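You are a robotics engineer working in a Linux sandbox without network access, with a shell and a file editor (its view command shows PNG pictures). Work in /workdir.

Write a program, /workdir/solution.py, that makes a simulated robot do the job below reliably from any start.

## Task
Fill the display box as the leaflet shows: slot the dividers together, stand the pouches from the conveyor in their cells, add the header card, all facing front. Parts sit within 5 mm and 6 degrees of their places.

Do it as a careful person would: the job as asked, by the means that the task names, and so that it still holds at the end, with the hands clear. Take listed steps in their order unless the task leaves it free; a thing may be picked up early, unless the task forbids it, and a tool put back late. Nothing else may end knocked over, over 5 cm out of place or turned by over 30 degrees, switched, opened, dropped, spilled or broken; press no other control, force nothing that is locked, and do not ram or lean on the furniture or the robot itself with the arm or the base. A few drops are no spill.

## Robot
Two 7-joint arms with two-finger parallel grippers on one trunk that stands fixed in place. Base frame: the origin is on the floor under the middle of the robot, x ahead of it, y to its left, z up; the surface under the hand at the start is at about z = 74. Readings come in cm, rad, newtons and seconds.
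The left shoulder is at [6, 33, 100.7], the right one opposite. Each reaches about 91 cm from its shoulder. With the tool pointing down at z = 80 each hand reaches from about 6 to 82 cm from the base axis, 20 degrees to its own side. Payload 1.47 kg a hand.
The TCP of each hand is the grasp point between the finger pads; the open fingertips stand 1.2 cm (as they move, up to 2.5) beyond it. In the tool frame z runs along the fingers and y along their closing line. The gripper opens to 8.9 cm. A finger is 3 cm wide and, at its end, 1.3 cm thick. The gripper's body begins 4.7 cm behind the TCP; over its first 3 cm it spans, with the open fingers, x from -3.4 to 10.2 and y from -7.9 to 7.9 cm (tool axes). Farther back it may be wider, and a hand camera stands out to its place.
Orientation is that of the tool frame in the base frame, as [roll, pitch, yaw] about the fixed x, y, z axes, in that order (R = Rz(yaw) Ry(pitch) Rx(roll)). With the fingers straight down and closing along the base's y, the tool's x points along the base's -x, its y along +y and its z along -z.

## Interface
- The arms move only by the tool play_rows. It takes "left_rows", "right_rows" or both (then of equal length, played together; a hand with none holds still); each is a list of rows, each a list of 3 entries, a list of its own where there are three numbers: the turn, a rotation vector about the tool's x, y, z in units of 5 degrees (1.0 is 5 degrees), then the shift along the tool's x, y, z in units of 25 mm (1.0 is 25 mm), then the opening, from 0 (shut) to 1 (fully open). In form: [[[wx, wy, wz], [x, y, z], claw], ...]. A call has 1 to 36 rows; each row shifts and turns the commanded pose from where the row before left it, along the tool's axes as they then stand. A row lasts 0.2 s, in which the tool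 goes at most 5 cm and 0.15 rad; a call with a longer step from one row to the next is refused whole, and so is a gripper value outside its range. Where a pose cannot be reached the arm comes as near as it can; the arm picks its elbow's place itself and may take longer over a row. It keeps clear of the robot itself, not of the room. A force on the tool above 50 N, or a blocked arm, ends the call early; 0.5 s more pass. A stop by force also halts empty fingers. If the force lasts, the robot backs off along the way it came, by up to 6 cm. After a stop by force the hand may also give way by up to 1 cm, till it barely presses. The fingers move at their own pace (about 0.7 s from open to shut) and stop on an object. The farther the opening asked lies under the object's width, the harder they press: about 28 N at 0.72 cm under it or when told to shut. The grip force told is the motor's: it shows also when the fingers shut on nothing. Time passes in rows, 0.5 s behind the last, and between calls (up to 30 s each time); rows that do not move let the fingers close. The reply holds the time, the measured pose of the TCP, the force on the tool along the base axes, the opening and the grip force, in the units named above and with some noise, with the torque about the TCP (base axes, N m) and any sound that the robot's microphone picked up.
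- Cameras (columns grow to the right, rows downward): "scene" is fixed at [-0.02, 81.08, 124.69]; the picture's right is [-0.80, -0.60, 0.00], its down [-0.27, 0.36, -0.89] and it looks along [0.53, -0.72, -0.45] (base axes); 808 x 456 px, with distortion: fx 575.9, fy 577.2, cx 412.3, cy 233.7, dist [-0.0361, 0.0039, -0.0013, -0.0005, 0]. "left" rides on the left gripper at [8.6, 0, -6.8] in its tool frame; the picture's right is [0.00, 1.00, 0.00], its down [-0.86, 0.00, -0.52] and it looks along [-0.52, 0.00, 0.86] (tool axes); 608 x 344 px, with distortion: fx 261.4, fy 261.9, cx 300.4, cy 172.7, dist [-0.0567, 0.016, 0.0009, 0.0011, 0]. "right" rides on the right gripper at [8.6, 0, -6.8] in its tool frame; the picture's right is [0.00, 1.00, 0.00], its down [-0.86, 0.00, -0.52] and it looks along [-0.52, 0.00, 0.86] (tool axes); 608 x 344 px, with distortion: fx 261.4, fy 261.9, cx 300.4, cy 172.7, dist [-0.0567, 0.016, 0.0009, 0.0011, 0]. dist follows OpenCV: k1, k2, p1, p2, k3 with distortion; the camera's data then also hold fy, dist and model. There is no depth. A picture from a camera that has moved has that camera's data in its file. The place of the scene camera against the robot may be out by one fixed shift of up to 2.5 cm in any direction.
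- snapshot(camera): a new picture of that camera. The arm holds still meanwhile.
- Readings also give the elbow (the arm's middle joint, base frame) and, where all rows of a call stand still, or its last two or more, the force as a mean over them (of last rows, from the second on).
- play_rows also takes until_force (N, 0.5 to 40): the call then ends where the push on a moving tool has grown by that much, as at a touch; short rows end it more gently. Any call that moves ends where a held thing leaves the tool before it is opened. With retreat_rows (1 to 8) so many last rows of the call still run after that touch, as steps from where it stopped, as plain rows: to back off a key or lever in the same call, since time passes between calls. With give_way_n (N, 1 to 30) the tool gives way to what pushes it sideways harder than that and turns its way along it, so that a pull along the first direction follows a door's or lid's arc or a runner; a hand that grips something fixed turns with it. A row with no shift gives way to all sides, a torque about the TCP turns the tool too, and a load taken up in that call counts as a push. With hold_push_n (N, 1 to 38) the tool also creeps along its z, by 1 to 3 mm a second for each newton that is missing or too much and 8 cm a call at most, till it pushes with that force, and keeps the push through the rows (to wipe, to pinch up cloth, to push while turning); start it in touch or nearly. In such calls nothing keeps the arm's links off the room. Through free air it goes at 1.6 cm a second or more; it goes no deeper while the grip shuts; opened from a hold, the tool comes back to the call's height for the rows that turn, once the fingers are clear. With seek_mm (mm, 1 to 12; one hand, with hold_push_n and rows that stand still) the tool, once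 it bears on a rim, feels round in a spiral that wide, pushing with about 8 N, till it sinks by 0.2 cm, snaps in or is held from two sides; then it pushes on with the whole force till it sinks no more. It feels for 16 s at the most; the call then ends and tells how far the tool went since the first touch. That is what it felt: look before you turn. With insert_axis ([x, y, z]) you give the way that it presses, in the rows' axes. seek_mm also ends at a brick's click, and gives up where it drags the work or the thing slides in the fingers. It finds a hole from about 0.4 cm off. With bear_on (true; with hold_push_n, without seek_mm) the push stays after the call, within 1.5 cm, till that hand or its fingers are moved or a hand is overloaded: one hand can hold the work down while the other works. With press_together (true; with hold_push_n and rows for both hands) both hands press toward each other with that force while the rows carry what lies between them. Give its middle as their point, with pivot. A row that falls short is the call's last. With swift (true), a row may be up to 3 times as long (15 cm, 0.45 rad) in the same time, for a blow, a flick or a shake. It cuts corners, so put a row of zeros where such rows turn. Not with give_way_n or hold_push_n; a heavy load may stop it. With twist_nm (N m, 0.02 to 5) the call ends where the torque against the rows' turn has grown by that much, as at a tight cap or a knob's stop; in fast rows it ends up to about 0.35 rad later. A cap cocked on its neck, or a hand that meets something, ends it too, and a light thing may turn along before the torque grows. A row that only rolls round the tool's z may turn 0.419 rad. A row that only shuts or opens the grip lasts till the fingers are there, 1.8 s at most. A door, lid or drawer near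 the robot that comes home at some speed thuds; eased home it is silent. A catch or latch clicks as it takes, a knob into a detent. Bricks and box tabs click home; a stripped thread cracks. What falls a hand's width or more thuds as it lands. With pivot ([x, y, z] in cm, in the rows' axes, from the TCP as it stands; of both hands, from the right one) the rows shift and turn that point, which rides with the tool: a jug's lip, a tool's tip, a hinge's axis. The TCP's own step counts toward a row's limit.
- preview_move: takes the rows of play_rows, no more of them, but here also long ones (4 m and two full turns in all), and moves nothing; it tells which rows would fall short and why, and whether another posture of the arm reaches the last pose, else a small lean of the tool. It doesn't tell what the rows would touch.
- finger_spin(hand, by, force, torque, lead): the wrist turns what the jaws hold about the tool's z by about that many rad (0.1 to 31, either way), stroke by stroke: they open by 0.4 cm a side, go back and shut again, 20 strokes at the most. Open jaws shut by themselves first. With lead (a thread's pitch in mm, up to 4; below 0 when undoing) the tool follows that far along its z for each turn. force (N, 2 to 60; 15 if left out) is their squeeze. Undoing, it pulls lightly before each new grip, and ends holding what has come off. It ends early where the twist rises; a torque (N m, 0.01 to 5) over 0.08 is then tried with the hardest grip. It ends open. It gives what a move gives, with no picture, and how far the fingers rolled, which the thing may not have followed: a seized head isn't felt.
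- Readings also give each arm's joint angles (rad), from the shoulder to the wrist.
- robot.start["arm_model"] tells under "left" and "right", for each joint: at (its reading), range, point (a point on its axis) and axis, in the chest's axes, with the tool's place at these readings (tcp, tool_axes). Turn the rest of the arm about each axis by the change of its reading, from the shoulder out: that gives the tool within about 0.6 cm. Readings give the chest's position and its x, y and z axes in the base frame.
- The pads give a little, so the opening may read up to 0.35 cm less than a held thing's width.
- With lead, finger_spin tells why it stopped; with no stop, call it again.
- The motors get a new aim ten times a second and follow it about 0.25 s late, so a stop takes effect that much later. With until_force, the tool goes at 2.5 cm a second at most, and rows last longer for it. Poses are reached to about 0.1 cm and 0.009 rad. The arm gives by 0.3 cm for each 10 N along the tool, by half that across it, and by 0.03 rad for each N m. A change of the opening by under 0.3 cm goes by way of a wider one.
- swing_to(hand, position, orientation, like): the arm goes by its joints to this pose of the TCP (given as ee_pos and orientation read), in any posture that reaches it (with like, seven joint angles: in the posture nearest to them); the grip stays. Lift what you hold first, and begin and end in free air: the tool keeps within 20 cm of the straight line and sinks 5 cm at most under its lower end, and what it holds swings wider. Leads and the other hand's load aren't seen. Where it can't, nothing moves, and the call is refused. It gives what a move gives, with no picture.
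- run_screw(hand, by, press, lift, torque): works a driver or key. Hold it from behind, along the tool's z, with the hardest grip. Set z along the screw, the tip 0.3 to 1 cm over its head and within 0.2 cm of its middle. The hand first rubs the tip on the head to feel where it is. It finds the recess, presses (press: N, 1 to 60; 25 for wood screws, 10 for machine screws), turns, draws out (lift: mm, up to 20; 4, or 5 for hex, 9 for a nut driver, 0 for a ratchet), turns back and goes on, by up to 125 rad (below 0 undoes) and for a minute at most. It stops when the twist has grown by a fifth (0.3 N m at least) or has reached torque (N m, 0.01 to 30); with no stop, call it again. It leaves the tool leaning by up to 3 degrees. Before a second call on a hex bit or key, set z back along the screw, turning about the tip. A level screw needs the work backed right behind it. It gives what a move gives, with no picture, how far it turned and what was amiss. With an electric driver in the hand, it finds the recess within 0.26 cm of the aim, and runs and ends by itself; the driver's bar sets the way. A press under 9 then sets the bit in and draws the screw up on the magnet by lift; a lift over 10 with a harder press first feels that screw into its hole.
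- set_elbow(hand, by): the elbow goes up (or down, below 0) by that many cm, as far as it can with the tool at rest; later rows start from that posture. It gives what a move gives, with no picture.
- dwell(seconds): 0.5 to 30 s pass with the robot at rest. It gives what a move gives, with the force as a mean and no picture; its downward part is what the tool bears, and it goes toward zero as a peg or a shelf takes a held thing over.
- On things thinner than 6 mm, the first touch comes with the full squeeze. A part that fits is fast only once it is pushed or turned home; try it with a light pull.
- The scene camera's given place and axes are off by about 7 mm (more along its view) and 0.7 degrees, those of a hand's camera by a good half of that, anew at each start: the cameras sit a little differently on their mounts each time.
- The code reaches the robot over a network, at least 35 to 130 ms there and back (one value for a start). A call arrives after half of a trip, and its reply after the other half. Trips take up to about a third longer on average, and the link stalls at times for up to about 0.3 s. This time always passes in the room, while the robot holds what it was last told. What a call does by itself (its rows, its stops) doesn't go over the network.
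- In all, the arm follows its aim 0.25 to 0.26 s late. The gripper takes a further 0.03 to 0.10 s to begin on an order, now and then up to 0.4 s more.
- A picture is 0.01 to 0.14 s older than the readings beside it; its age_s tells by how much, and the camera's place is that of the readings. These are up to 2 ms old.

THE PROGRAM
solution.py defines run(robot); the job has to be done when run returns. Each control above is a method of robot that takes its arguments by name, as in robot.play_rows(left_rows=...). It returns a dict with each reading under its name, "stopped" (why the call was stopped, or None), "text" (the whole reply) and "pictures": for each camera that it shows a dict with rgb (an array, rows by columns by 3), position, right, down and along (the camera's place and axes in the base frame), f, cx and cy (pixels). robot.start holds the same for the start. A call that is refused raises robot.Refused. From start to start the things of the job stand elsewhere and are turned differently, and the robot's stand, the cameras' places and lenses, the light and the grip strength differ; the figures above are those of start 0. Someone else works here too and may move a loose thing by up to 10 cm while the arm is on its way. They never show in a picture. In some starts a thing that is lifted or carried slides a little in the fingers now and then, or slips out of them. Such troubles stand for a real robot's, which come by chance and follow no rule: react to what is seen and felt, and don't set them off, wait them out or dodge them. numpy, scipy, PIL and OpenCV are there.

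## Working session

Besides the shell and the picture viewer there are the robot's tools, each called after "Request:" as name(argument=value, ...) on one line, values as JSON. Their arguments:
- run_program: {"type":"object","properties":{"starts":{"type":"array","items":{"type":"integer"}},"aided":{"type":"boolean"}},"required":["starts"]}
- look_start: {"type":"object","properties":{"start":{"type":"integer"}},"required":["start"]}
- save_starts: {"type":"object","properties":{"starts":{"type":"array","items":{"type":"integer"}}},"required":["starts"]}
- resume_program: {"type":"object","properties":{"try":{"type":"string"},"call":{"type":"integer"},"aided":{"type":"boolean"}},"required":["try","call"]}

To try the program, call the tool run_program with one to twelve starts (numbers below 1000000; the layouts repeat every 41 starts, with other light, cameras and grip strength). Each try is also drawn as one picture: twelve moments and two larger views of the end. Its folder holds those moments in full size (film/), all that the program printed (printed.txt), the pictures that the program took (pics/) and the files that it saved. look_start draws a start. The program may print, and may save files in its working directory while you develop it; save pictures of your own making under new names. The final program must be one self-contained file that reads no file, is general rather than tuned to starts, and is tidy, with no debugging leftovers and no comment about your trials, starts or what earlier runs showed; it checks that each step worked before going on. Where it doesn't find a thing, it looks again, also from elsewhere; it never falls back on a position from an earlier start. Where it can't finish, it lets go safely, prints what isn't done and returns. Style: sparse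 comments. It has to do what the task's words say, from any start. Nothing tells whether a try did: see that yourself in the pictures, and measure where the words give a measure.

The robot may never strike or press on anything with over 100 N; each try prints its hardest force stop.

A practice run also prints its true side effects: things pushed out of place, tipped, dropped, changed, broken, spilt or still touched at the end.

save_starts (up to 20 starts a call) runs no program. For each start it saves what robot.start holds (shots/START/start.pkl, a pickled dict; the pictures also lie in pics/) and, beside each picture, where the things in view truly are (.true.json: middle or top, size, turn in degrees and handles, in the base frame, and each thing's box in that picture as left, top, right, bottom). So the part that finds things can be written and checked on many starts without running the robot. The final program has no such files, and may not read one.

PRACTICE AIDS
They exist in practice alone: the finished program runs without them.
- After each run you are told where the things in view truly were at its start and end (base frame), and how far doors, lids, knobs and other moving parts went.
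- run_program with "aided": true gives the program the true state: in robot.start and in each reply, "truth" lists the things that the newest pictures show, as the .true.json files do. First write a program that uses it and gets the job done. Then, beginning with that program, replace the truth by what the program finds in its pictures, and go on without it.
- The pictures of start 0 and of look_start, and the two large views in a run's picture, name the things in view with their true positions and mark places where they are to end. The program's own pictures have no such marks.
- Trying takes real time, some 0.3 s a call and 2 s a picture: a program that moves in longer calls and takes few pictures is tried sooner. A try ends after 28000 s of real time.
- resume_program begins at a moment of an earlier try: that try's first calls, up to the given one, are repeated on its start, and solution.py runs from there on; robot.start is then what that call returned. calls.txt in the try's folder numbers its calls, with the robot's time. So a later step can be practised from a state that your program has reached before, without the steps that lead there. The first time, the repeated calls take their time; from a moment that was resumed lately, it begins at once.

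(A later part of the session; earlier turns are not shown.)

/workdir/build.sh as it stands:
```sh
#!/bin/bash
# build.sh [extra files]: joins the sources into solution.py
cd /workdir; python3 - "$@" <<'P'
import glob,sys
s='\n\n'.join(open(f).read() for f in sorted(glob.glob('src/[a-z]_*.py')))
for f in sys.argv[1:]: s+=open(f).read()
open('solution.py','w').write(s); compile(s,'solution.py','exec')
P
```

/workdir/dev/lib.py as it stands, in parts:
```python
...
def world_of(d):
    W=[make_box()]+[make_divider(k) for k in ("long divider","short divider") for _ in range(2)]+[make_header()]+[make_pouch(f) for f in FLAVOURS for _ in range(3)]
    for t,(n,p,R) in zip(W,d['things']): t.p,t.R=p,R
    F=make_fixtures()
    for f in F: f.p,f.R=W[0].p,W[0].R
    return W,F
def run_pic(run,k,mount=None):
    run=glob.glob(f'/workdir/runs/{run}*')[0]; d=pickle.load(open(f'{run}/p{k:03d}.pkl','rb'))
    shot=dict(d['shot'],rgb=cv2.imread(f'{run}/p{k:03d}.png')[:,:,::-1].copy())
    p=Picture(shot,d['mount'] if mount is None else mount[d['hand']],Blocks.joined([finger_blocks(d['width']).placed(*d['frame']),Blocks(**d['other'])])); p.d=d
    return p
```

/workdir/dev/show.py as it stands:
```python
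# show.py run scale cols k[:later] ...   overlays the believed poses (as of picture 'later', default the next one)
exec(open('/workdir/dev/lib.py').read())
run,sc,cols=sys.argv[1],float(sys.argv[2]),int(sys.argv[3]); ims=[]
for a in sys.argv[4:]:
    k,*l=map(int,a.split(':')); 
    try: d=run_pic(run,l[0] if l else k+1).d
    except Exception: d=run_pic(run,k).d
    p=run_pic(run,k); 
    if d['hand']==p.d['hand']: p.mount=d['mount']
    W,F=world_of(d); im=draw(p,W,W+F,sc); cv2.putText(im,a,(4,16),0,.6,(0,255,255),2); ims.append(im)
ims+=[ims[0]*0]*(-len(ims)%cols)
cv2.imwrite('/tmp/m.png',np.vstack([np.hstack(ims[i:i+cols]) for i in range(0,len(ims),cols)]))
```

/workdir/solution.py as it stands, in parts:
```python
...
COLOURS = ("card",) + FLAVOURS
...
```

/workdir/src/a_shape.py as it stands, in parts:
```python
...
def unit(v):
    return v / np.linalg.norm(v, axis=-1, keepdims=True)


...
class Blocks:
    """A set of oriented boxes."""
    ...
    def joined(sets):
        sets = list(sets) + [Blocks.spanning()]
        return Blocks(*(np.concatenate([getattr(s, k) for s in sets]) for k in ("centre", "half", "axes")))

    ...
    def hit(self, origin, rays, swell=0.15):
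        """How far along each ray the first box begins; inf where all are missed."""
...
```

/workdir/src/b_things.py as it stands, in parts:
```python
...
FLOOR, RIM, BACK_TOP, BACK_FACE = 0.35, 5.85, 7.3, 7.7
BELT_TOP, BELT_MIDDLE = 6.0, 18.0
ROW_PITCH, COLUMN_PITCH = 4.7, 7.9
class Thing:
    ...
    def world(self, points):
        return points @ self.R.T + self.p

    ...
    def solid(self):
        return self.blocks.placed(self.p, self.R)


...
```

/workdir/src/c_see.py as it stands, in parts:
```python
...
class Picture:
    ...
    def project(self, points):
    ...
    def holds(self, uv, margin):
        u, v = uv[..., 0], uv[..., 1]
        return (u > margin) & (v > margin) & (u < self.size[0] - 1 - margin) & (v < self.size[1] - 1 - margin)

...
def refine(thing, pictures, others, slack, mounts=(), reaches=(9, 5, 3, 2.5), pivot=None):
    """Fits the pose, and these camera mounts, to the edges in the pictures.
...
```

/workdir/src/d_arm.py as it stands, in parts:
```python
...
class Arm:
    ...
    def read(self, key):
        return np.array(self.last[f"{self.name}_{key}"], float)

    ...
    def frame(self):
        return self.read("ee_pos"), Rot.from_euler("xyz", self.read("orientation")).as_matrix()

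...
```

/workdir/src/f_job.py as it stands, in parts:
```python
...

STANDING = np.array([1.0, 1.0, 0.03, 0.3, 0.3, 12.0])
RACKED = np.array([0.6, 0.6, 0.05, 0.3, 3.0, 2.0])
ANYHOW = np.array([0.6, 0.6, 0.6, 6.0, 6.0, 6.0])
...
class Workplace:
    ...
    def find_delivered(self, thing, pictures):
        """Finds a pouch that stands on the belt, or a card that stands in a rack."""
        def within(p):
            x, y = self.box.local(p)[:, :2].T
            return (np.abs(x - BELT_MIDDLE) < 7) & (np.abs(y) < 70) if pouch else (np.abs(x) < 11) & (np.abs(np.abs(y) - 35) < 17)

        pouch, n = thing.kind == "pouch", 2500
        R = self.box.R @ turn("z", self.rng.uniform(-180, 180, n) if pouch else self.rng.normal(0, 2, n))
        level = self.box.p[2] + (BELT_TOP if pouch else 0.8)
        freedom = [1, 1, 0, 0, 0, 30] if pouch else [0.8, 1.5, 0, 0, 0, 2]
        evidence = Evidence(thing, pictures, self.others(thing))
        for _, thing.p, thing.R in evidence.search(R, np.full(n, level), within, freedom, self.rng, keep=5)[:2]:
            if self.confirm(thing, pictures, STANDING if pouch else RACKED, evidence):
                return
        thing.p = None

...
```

```bash
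cd /workdir && python3 - <<'P'
def sub(f,a,b,n=1):
    s=open(f).read(); assert a in s,(f,a); open(f,'w').write(s.replace(a,b) if n==0 else s.replace(a,b,n))
sub('src/f_job.py','[1.0, 1.0, 0.03, 0.3, 0.3, 12.0]','[1.0, 1.0, 0.004, 0.03, 0.03, 12.0]')
sub('src/f_job.py','[0.6, 0.6, 0.05, 0.3, 3.0, 2.0]','[0.6, 0.6, 0.004, 0.02, 3.0, 2.0]')
sub('src/f_job.py','(BELT_TOP if pouch else 0.8)','(BELT_TOP if pouch else RACK_FLOOR)')
sub('src/b_things.py','BELT_TOP, BELT_MIDDLE = 6.0, 18.0','BELT_TOP, BELT_MIDDLE, RACK_FLOOR = 6.0, 18.0, 0.8')
P
./build.sh dev/hook.py
```

```text
(no output)
```

Request:
run_program(starts=[0], aided=true)

```text
start 0: the program ran to its end; ended at 221 s after 109 calls; force stops 0; side effects: none; picture: runs/011_start0/film.png
truly, at the start (base frame, cm): long divider strip middle [31.5, 35.5, 77.5], turned -90.0 degrees; short divider strip middle [34.0, -22.0, 77.6], turned -90.0 degrees; long divider strip middle [37.0, 35.5, 77.5], turned -90.0 degrees; short divider strip middle [40.0, -22.0, 77.6], turned -90.0 degrees; header card middle [42.9, 35.5, 83.8], turned -90.0 degrees; mini pouch middle [55.0, 44.3, 85.5], turned -106.0 degrees; mini pouch middle [54.7, 34.6, 85.5], turned -90.0 degrees; mini pouch middle [54.8, 22.5, 85.5], turned -82.0 degrees; mini pouch middle [54.9, 12.7, 85.5], turned -87.0 degrees; mini pouch middle [53.7, 3.6, 85.5], turned 39.0 degrees; mini pouch middle [55.0, -6.5, 85.5], turned -97.0 degrees; mini pouch middle [54.8, -17.5, 85.5], turned -87.0 degrees; mini pouch middle [54.9, -29.1, 85.5], turned -87.0 degrees; mini pouch middle [53.6, -45.4, 85.5], turned -109.0 degrees; display box middle [37.4, 5.0, 77.7], turned -90.0 degrees; display leaflet middle [77.4, 0.0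, 96.3], turned -90.0 degrees
truly, at the end (base frame, cm): long divider strip middle [39.3, 4.9, 77.1], turned -90.0 degrees; short divider strip middle [37.0, 8.9, 77.1], turned 0.0 degrees; long divider strip middle [34.7, 4.9, 77.1], turned -90.0 degrees; short divider strip middle [40.0, -22.0, 77.6], turned -90.0 degrees; header card middle [42.9, 35.5, 83.8], turned -90.0 degrees; mini pouch middle [55.0, 44.3, 85.5], turned -106.0 degrees; mini pouch middle [54.7, 34.6, 85.5], turned -90.0 degrees; mini pouch middle [54.8, 22.5, 85.5], turned -82.0 degrees; mini pouch middle [54.9, 12.7, 85.5], turned -87.0 degrees; mini pouch middle [53.7, 3.6, 85.5], turned 39.0 degrees; mini pouch middle [55.0, -6.5, 85.5], turned -97.0 degrees; mini pouch middle [54.8, -17.5, 85.5], turned -87.0 degrees; mini pouch middle [54.9, -29.1, 85.5], turned -87.0 degrees; mini pouch middle [53.6, -45.4, 85.5], turned -109.0 degrees; display box middle [37.4, 4.9, 77.7], turned -90.0 degrees; display leaflet middle [77.4, 0.0, 96.3], turned -90.0 degrees
```

```bash
cd /workdir; cat runs/011_start0/printed.txt | cut -c1-240 | grep -v '^ *$'
```

```text
   0.0 c0 p0 fit_box 0.57 box at [36.87  4.98 74.  ] y-90 t0 ERR [-0.13 -0.02  0.  ] dy0 T0 yaw 0.16 [0.1s]
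  21.7 c11 p5 fit_box 1.00 box at [36.97  5.01 74.  ] y-90 t0 ERR [-0.03  0.01  0.  ] dy0 T0 yaw 0.01 [0. 0. 0. 0. 0. 0.] [-0.49  0.08  0.99  0.19 -0.28 -0.16] doubt [0.01 0.02 0.   0.   0.   0.08] [0.3s]
  43.0 c25 p11 elbow {'hand': 'left', 'by': 30} [-0.47, 36.07, 129.32]
  48.0 c29 p13 fit_box 0.99 box at [36.95  5.03 74.  ] y-90 t0 ERR [-0.05  0.03  0.  ] dy0 T0 yaw 0.17 [-0.08  0.4   0.2  -0.17 -0.08  0.23] [-0.48  0.1   1.01  0.22 -0.27 -0.3 ] doubt [0.01 0.02 0.   0.   0.   0.06] [0.5s]
  54.3 c35 p16 find_delivered header card at [ 6.  30.5  9.8] y-90 t2 ERR [-0.02  0.06  0.  ] dy0 T3 [2.4s]
  54.3 c35 p16 find_delivered long divider at [-5.4 30.6  3.5] y-90 t1 ERR [-0.09  0.07  0.05] dy0 T0 [2.2s]
  54.3 c35 p16 find_delivered long divider at [ 0.  30.6  3.5] y-90 t0 ERR [-0.12  0.13  0.05] dy0 T0 [2.1s]
  54.3 c35 p16 find_delivered short divider at [  3.  -26.9   3.5] y-90 t1 ERR [ 0.    0.12 -0.05] dy0 T0 [2.5s]
  54.3 c35 p16 find_delivered short divider at [ -3.1 -27.1   3.6] y-90 t0 ERR [-0.03 -0.06 -0.05] dy0 T0 [2.3s]
  54.3 c35 p16 find_delivered teal pouch at [16.6 -1.4 11.5] y39 t0 ERR [-0.18  0.11 -0.  ] dy-0 T0 [2.3s]
  54.3 c35 p16 find_delivered teal pouch at [17.7 29.7 11.5] y-88 t0 ERR [-0.13  0.13  0.  ] dy2 T0 [2.3s]
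  54.3 c35 p16 find_delivered teal pouch at [ 17.6 -22.5  11.5] y-88 t0 ERR [-0.14  0.07  0.  ] dy-1 T0 [2.8s]
  54.3 c35 p16 find_delivered yellow pouch at [ 17.9 -11.5  11.5] y-97 t0 ERR [-0.16  0.13 -0.  ] dy-0 T0 [2.4s]
  54.3 c35 p16 find_delivered yellow pouch at [ 17.6 -34.1  11.5] y-90 t0 ERR [-0.22  0.11  0.  ] dy-3 T0 [2.1s]
  54.3 c35 p16 find_delivered yellow pouch at [17.9 39.4 11.5] y-105 t0 ERR [-0.24  0.14  0.  ] dy1 T0 [2.2s]
  54.3 c35 p16 find_delivered red pouch at [17.8 17.5 11.5] y-83 t0 ERR [-0.14  0.09 -0.  ] dy-1 T0 [2.2s]
  54.3 c35 p16 find_delivered red pouch at [17.8  7.7 11.5] y-88 t0 ERR [-0.21  0.03 -0.  ] dy-1 T0 [2.3s]
  54.3 c35 p16 find_delivered red pouch at [ 16.3 -50.3  11.5] y-108 t0 ERR [-0.25  0.13  0.  ] dy1 T0 [2.3s]
  87.9 c37 p17 locate long divider at [-5.6 30.5  3.6] y-90 t0 ERR [-0.23  0.01  0.05] dy0 T0 doubt [0.04 0.05 0.   0.02 1.26 0.31] [0.6s]
  87.9 c37 p17 plan left [31.29 35.51 80.7  90.25 -0.   -0.37] open (2.0, 2.0) [0.2s]
  89.5 c38 p17 elbow {'hand': 'left', 'by': 30} [-7.3, 10.93, 115.58]
 101.0 c42 p18 take True long divider at [-5.6 30.5  3.6] y-90 t1 ERR [-0.12  0.02 -0.05] dy0 T0 w0.34 [] [0.4s]
 109.7 c44 p18 carry True long divider at [ 2.2 -0.1 10.1] y-90 t0 ERR [-0.03 -0.03 -0.07] dy0 T0 w0.27 [3.2s]
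 119.6 c52 p19 lower 0.01 F[0.  0.3 1.7] long divider at [ 2.4 -0.1  3.1] y-90 t0 ERR [ 0.02 -0.08 -0.09] dy0 T0 w0.27 [0.1s]
 126.5 c57 p19 lower -0.03 F[-0.7 -0.1  1.1]  [0.0s]
 131.2 c60 p20 locate long divider at [ 0.  30.5  3.5] y-90 t1 ERR [-0.14  0.06  0.05] dy0 T0 doubt [0.03 0.08 0.   0.02 0.92 0.17] [0.8s]
 131.2 c60 p20 plan left [ 36.83  35.56  80.7  270.28  -0.    -0.55] open (2.0, 2.0) [0.2s]
 144.9 c65 p21 take True long divider at [ 0.3 30.6  3.6] y-90 t0 ERR [ 0.    0.18 -0.05] dy0 T1 w0.31 [] [0.4s]
 156.7 c67 p21 carry True long divider at [-2.2 -0.  10.2] y-90 t0 ERR [ 0.02  0.22 -0.01] dy0 T0 w0.31 [7.1s]
 167.9 c77 p22 lower 0.03 F[-1.1  0.4  1.6] long divider at [-2.3 -0.   3.1] y-90 t0 ERR [-0.01  0.2  -0.07] dy0 T0 w0.31 [0.0s]
 174.4 c82 p22 lower -0.02 F[ 0.1 -0.5  1.1]  [0.0s]
 179.8 c85 p23 locate short divider at [ -3.2 -27.    3.6] y-90 t4 ERR [-0.09  0.04 -0.05] dy0 T0 doubt [0.05 0.03 0.   0.02 1.31 0.34] [1.1s]
 179.8 c85 p23 plan left [ 34.12 -21.96  80.69  90.34  -0.01  -3.78] open (2.0, 2.0) [0.2s]
 181.9 c86 p23 elbow {'hand': 'left', 'by': 30} [23.82, 17.39, 118.85]
 190.0 c90 p24 take True short divider at [ -3.3 -27.    3.6] y-90 t0 ERR [-0.1  -0.07 -0.04] dy0 T1 w0.27 [] [0.4s]
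 199.2 c92 p24 carry True short divider at [-0.1  4.  10.1] y0 t0 ERR [ 0.06 -0.04  0.36] dy0 T0 w0.27 [2.9s]
 209.2 c101 p25 lower 0.44 F[-0.3  0.3  0.9] short divider at [0.  3.9 3.5] y0 t0 ERR [-0.03  0.05  0.34] dy0 T0 w0.27 [0.0s]
 216.2 c106 p25 lower -0.02 F[1.7 0.5 1.6]  [0.0s]
 220.6 c109 p26 confirm NO short divider at [  2.8 -26.9   3.5] y-89 t3 ERR [-0.11  0.15 -0.05] dy1 T0 [4305.01    0.65] [0.1s]
Stopped: a short divider is not in sight
 220.6 c109 p26 END cpu 58
```

```bash
cd /workdir && python3 dev/show.py 011 1 2 23 24 25 26
```

```text
(no output)
```

View /tmp/m.png

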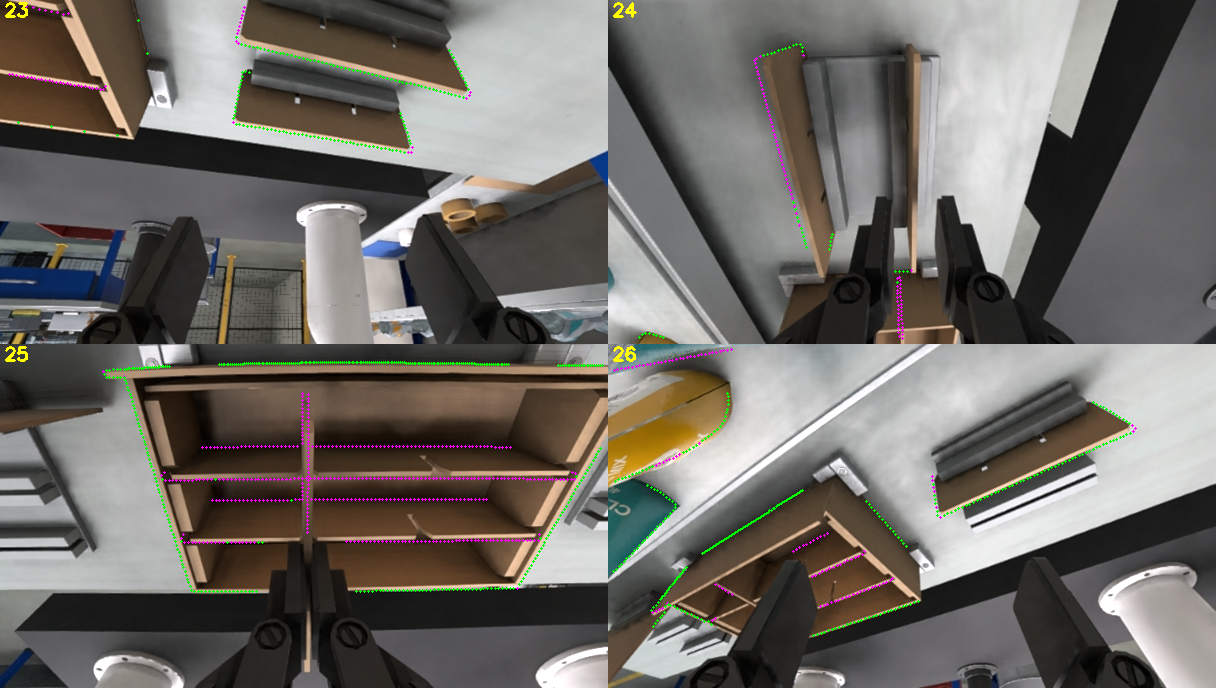

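```bash
cd /workdir && cat > dev/t5.py <<'P'
exec(open('/workdir/dev/lib.py').read())
p=run_pic('011',26); W,F=world_of(p.d)
t=[t for t in W if t.kind=='short divider' and t.p[1]<-15][0]
refine(t,[p],[u for u in W+F if u is not t],RACKED)
im=np.clip(p.image[:,:,::-1],0,255).astype(np.uint8); m=(np.dstack([p.mask[0]]*3)*255).astype(np.uint8)
S=3
out=[]
for I in (im,m):
    I=cv2.resize(I[20:200,300:560],None,fx=S,fy=S,interpolation=cv2.INTER_CUBIC)
    for z in (2.4,3.0):
      for y in np.arange(-6,6.1,1):
        u=(p.project(W[0].world(np.array([3.2,-27+y,z])))-[300,20]+.5)*S; cv2.circle(I,tuple(u.astype(int).tolist()),2,(0,0,255) if z<3 else (0,255,0),-1)
    out.append(I)
cv2.imwrite('/tmp/m.png',np.hstack(out))
hsv=cv2.cvtColor(p.image/255,cv2.COLOR_RGB2HSV)
for u in p.project(t.world(np.array([[.15,y,1.5] for y in range(-6,7,2)]))).astype(int): print(hsv[u[1],u[0]])
P
python3 dev/t5.py
```

```text
[28.01  0.43  0.4 ]
[30.09  0.42  0.39]
[29.38  0.42  0.39]
[30.12  0.39  0.38]
[31.82  0.39  0.37]
[32.11  0.36  0.35]
[32.96  0.37  0.35]
```

View /tmp/m.png

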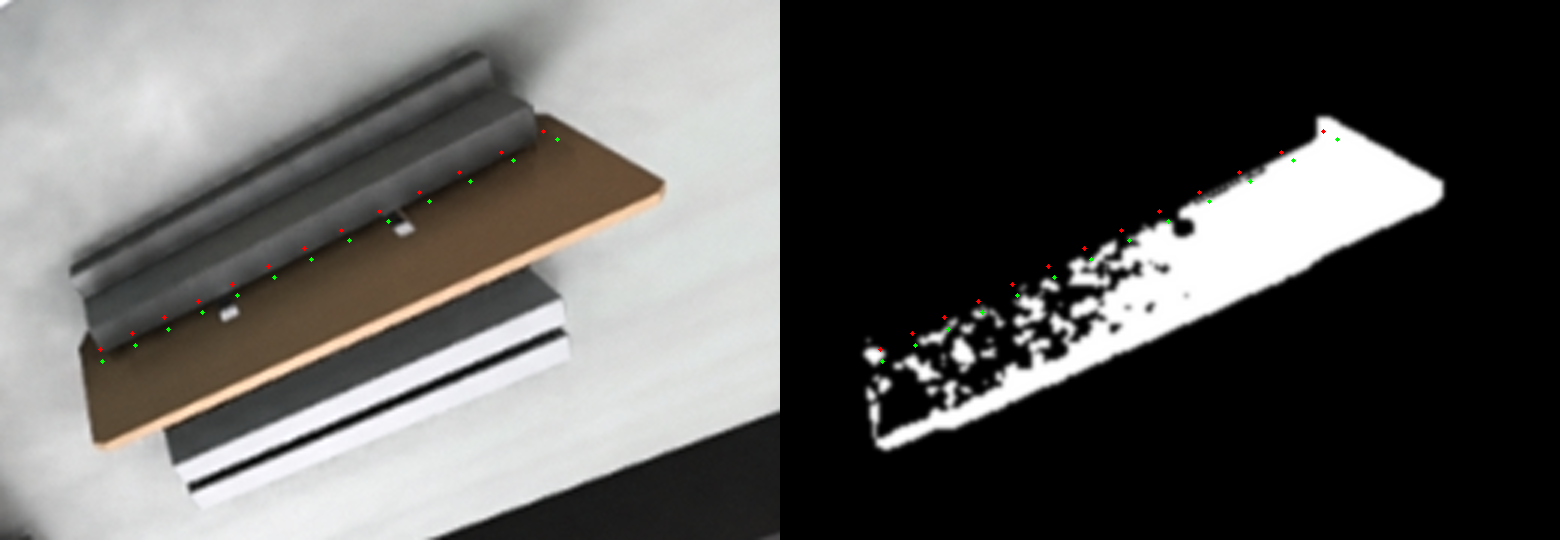

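```bash
cd /workdir && cat > dev/t6.py <<'P'
exec(open('/workdir/dev/lib.py').read())
data={c:[] for c in COLOURS}
def take(p,W,F):
    hsv=cv2.cvtColor(cv2.GaussianBlur(p.image,(0,0),.7)/255,cv2.COLOR_RGB2HSV); hsv[...,0]=(hsv[...,0]+60)%360-60
    eye=p.frame()[0]
    for t in W:
        if t.p is None: continue
        k=t.chance>.9
        pts=t.world(t.point[k]); n=t.normal[k]@t.R.T; uv=p.project(pts); d=np.linalg.norm(pts-eye,axis=1); r=unit(pts-eye)
        S=Blocks.joined([p.hands]+[u.solid() for u in W+F if u is not t and u.p is not None])
        ok=p.holds(uv,3)&(S.hit(eye,r,.4)>d-.8)&((r*n).sum(1)<-.25)&(d<60)
        for (u,v),c in zip((uv[ok]+.5).astype(int),t.colour[k][ok]): data[COLOURS[c]].append(hsv[v,u])
for run in sys.argv[1:]:
    n=len(glob.glob(glob.glob(f'runs/{run}*')[0]+'/p[0-9]*.pkl')); W0=world_of(run_pic(run,17).d); m={run_pic(run,k).d['hand']:run_pic(run,k).d['mount'] for k in range(1,18)}
    for k in range(1,n+1):
        p=run_pic(run,k,m); take(p,*(W0 if k<17 else world_of(p.d)))
im=np.zeros((500,1400,3),np.uint8)
for c,col in zip(COLOURS,[(120,160,255),(200,200,0),(0,255,255),(0,0,255)]):
    D=np.array(data[c]); print(c,len(D))
    if c!='teal':
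        for h,s,v in D: cv2.circle(im,(int((h+25)*14),int(500-s*500)),1,col,-1)
for h in range(-20,75,5): cv2.putText(im,str(h),((h+25)*14-6,495),0,.4,(255,255,255)); im[:480:4,(h+25)*14]=150
for s in range(1,10): im[s*50,::4]=150
cv2.imwrite('/tmp/m.png',im)
P
python3 dev/t6.py 010 011
```

```text
card 3809
teal 482
yellow 452
red 627
```

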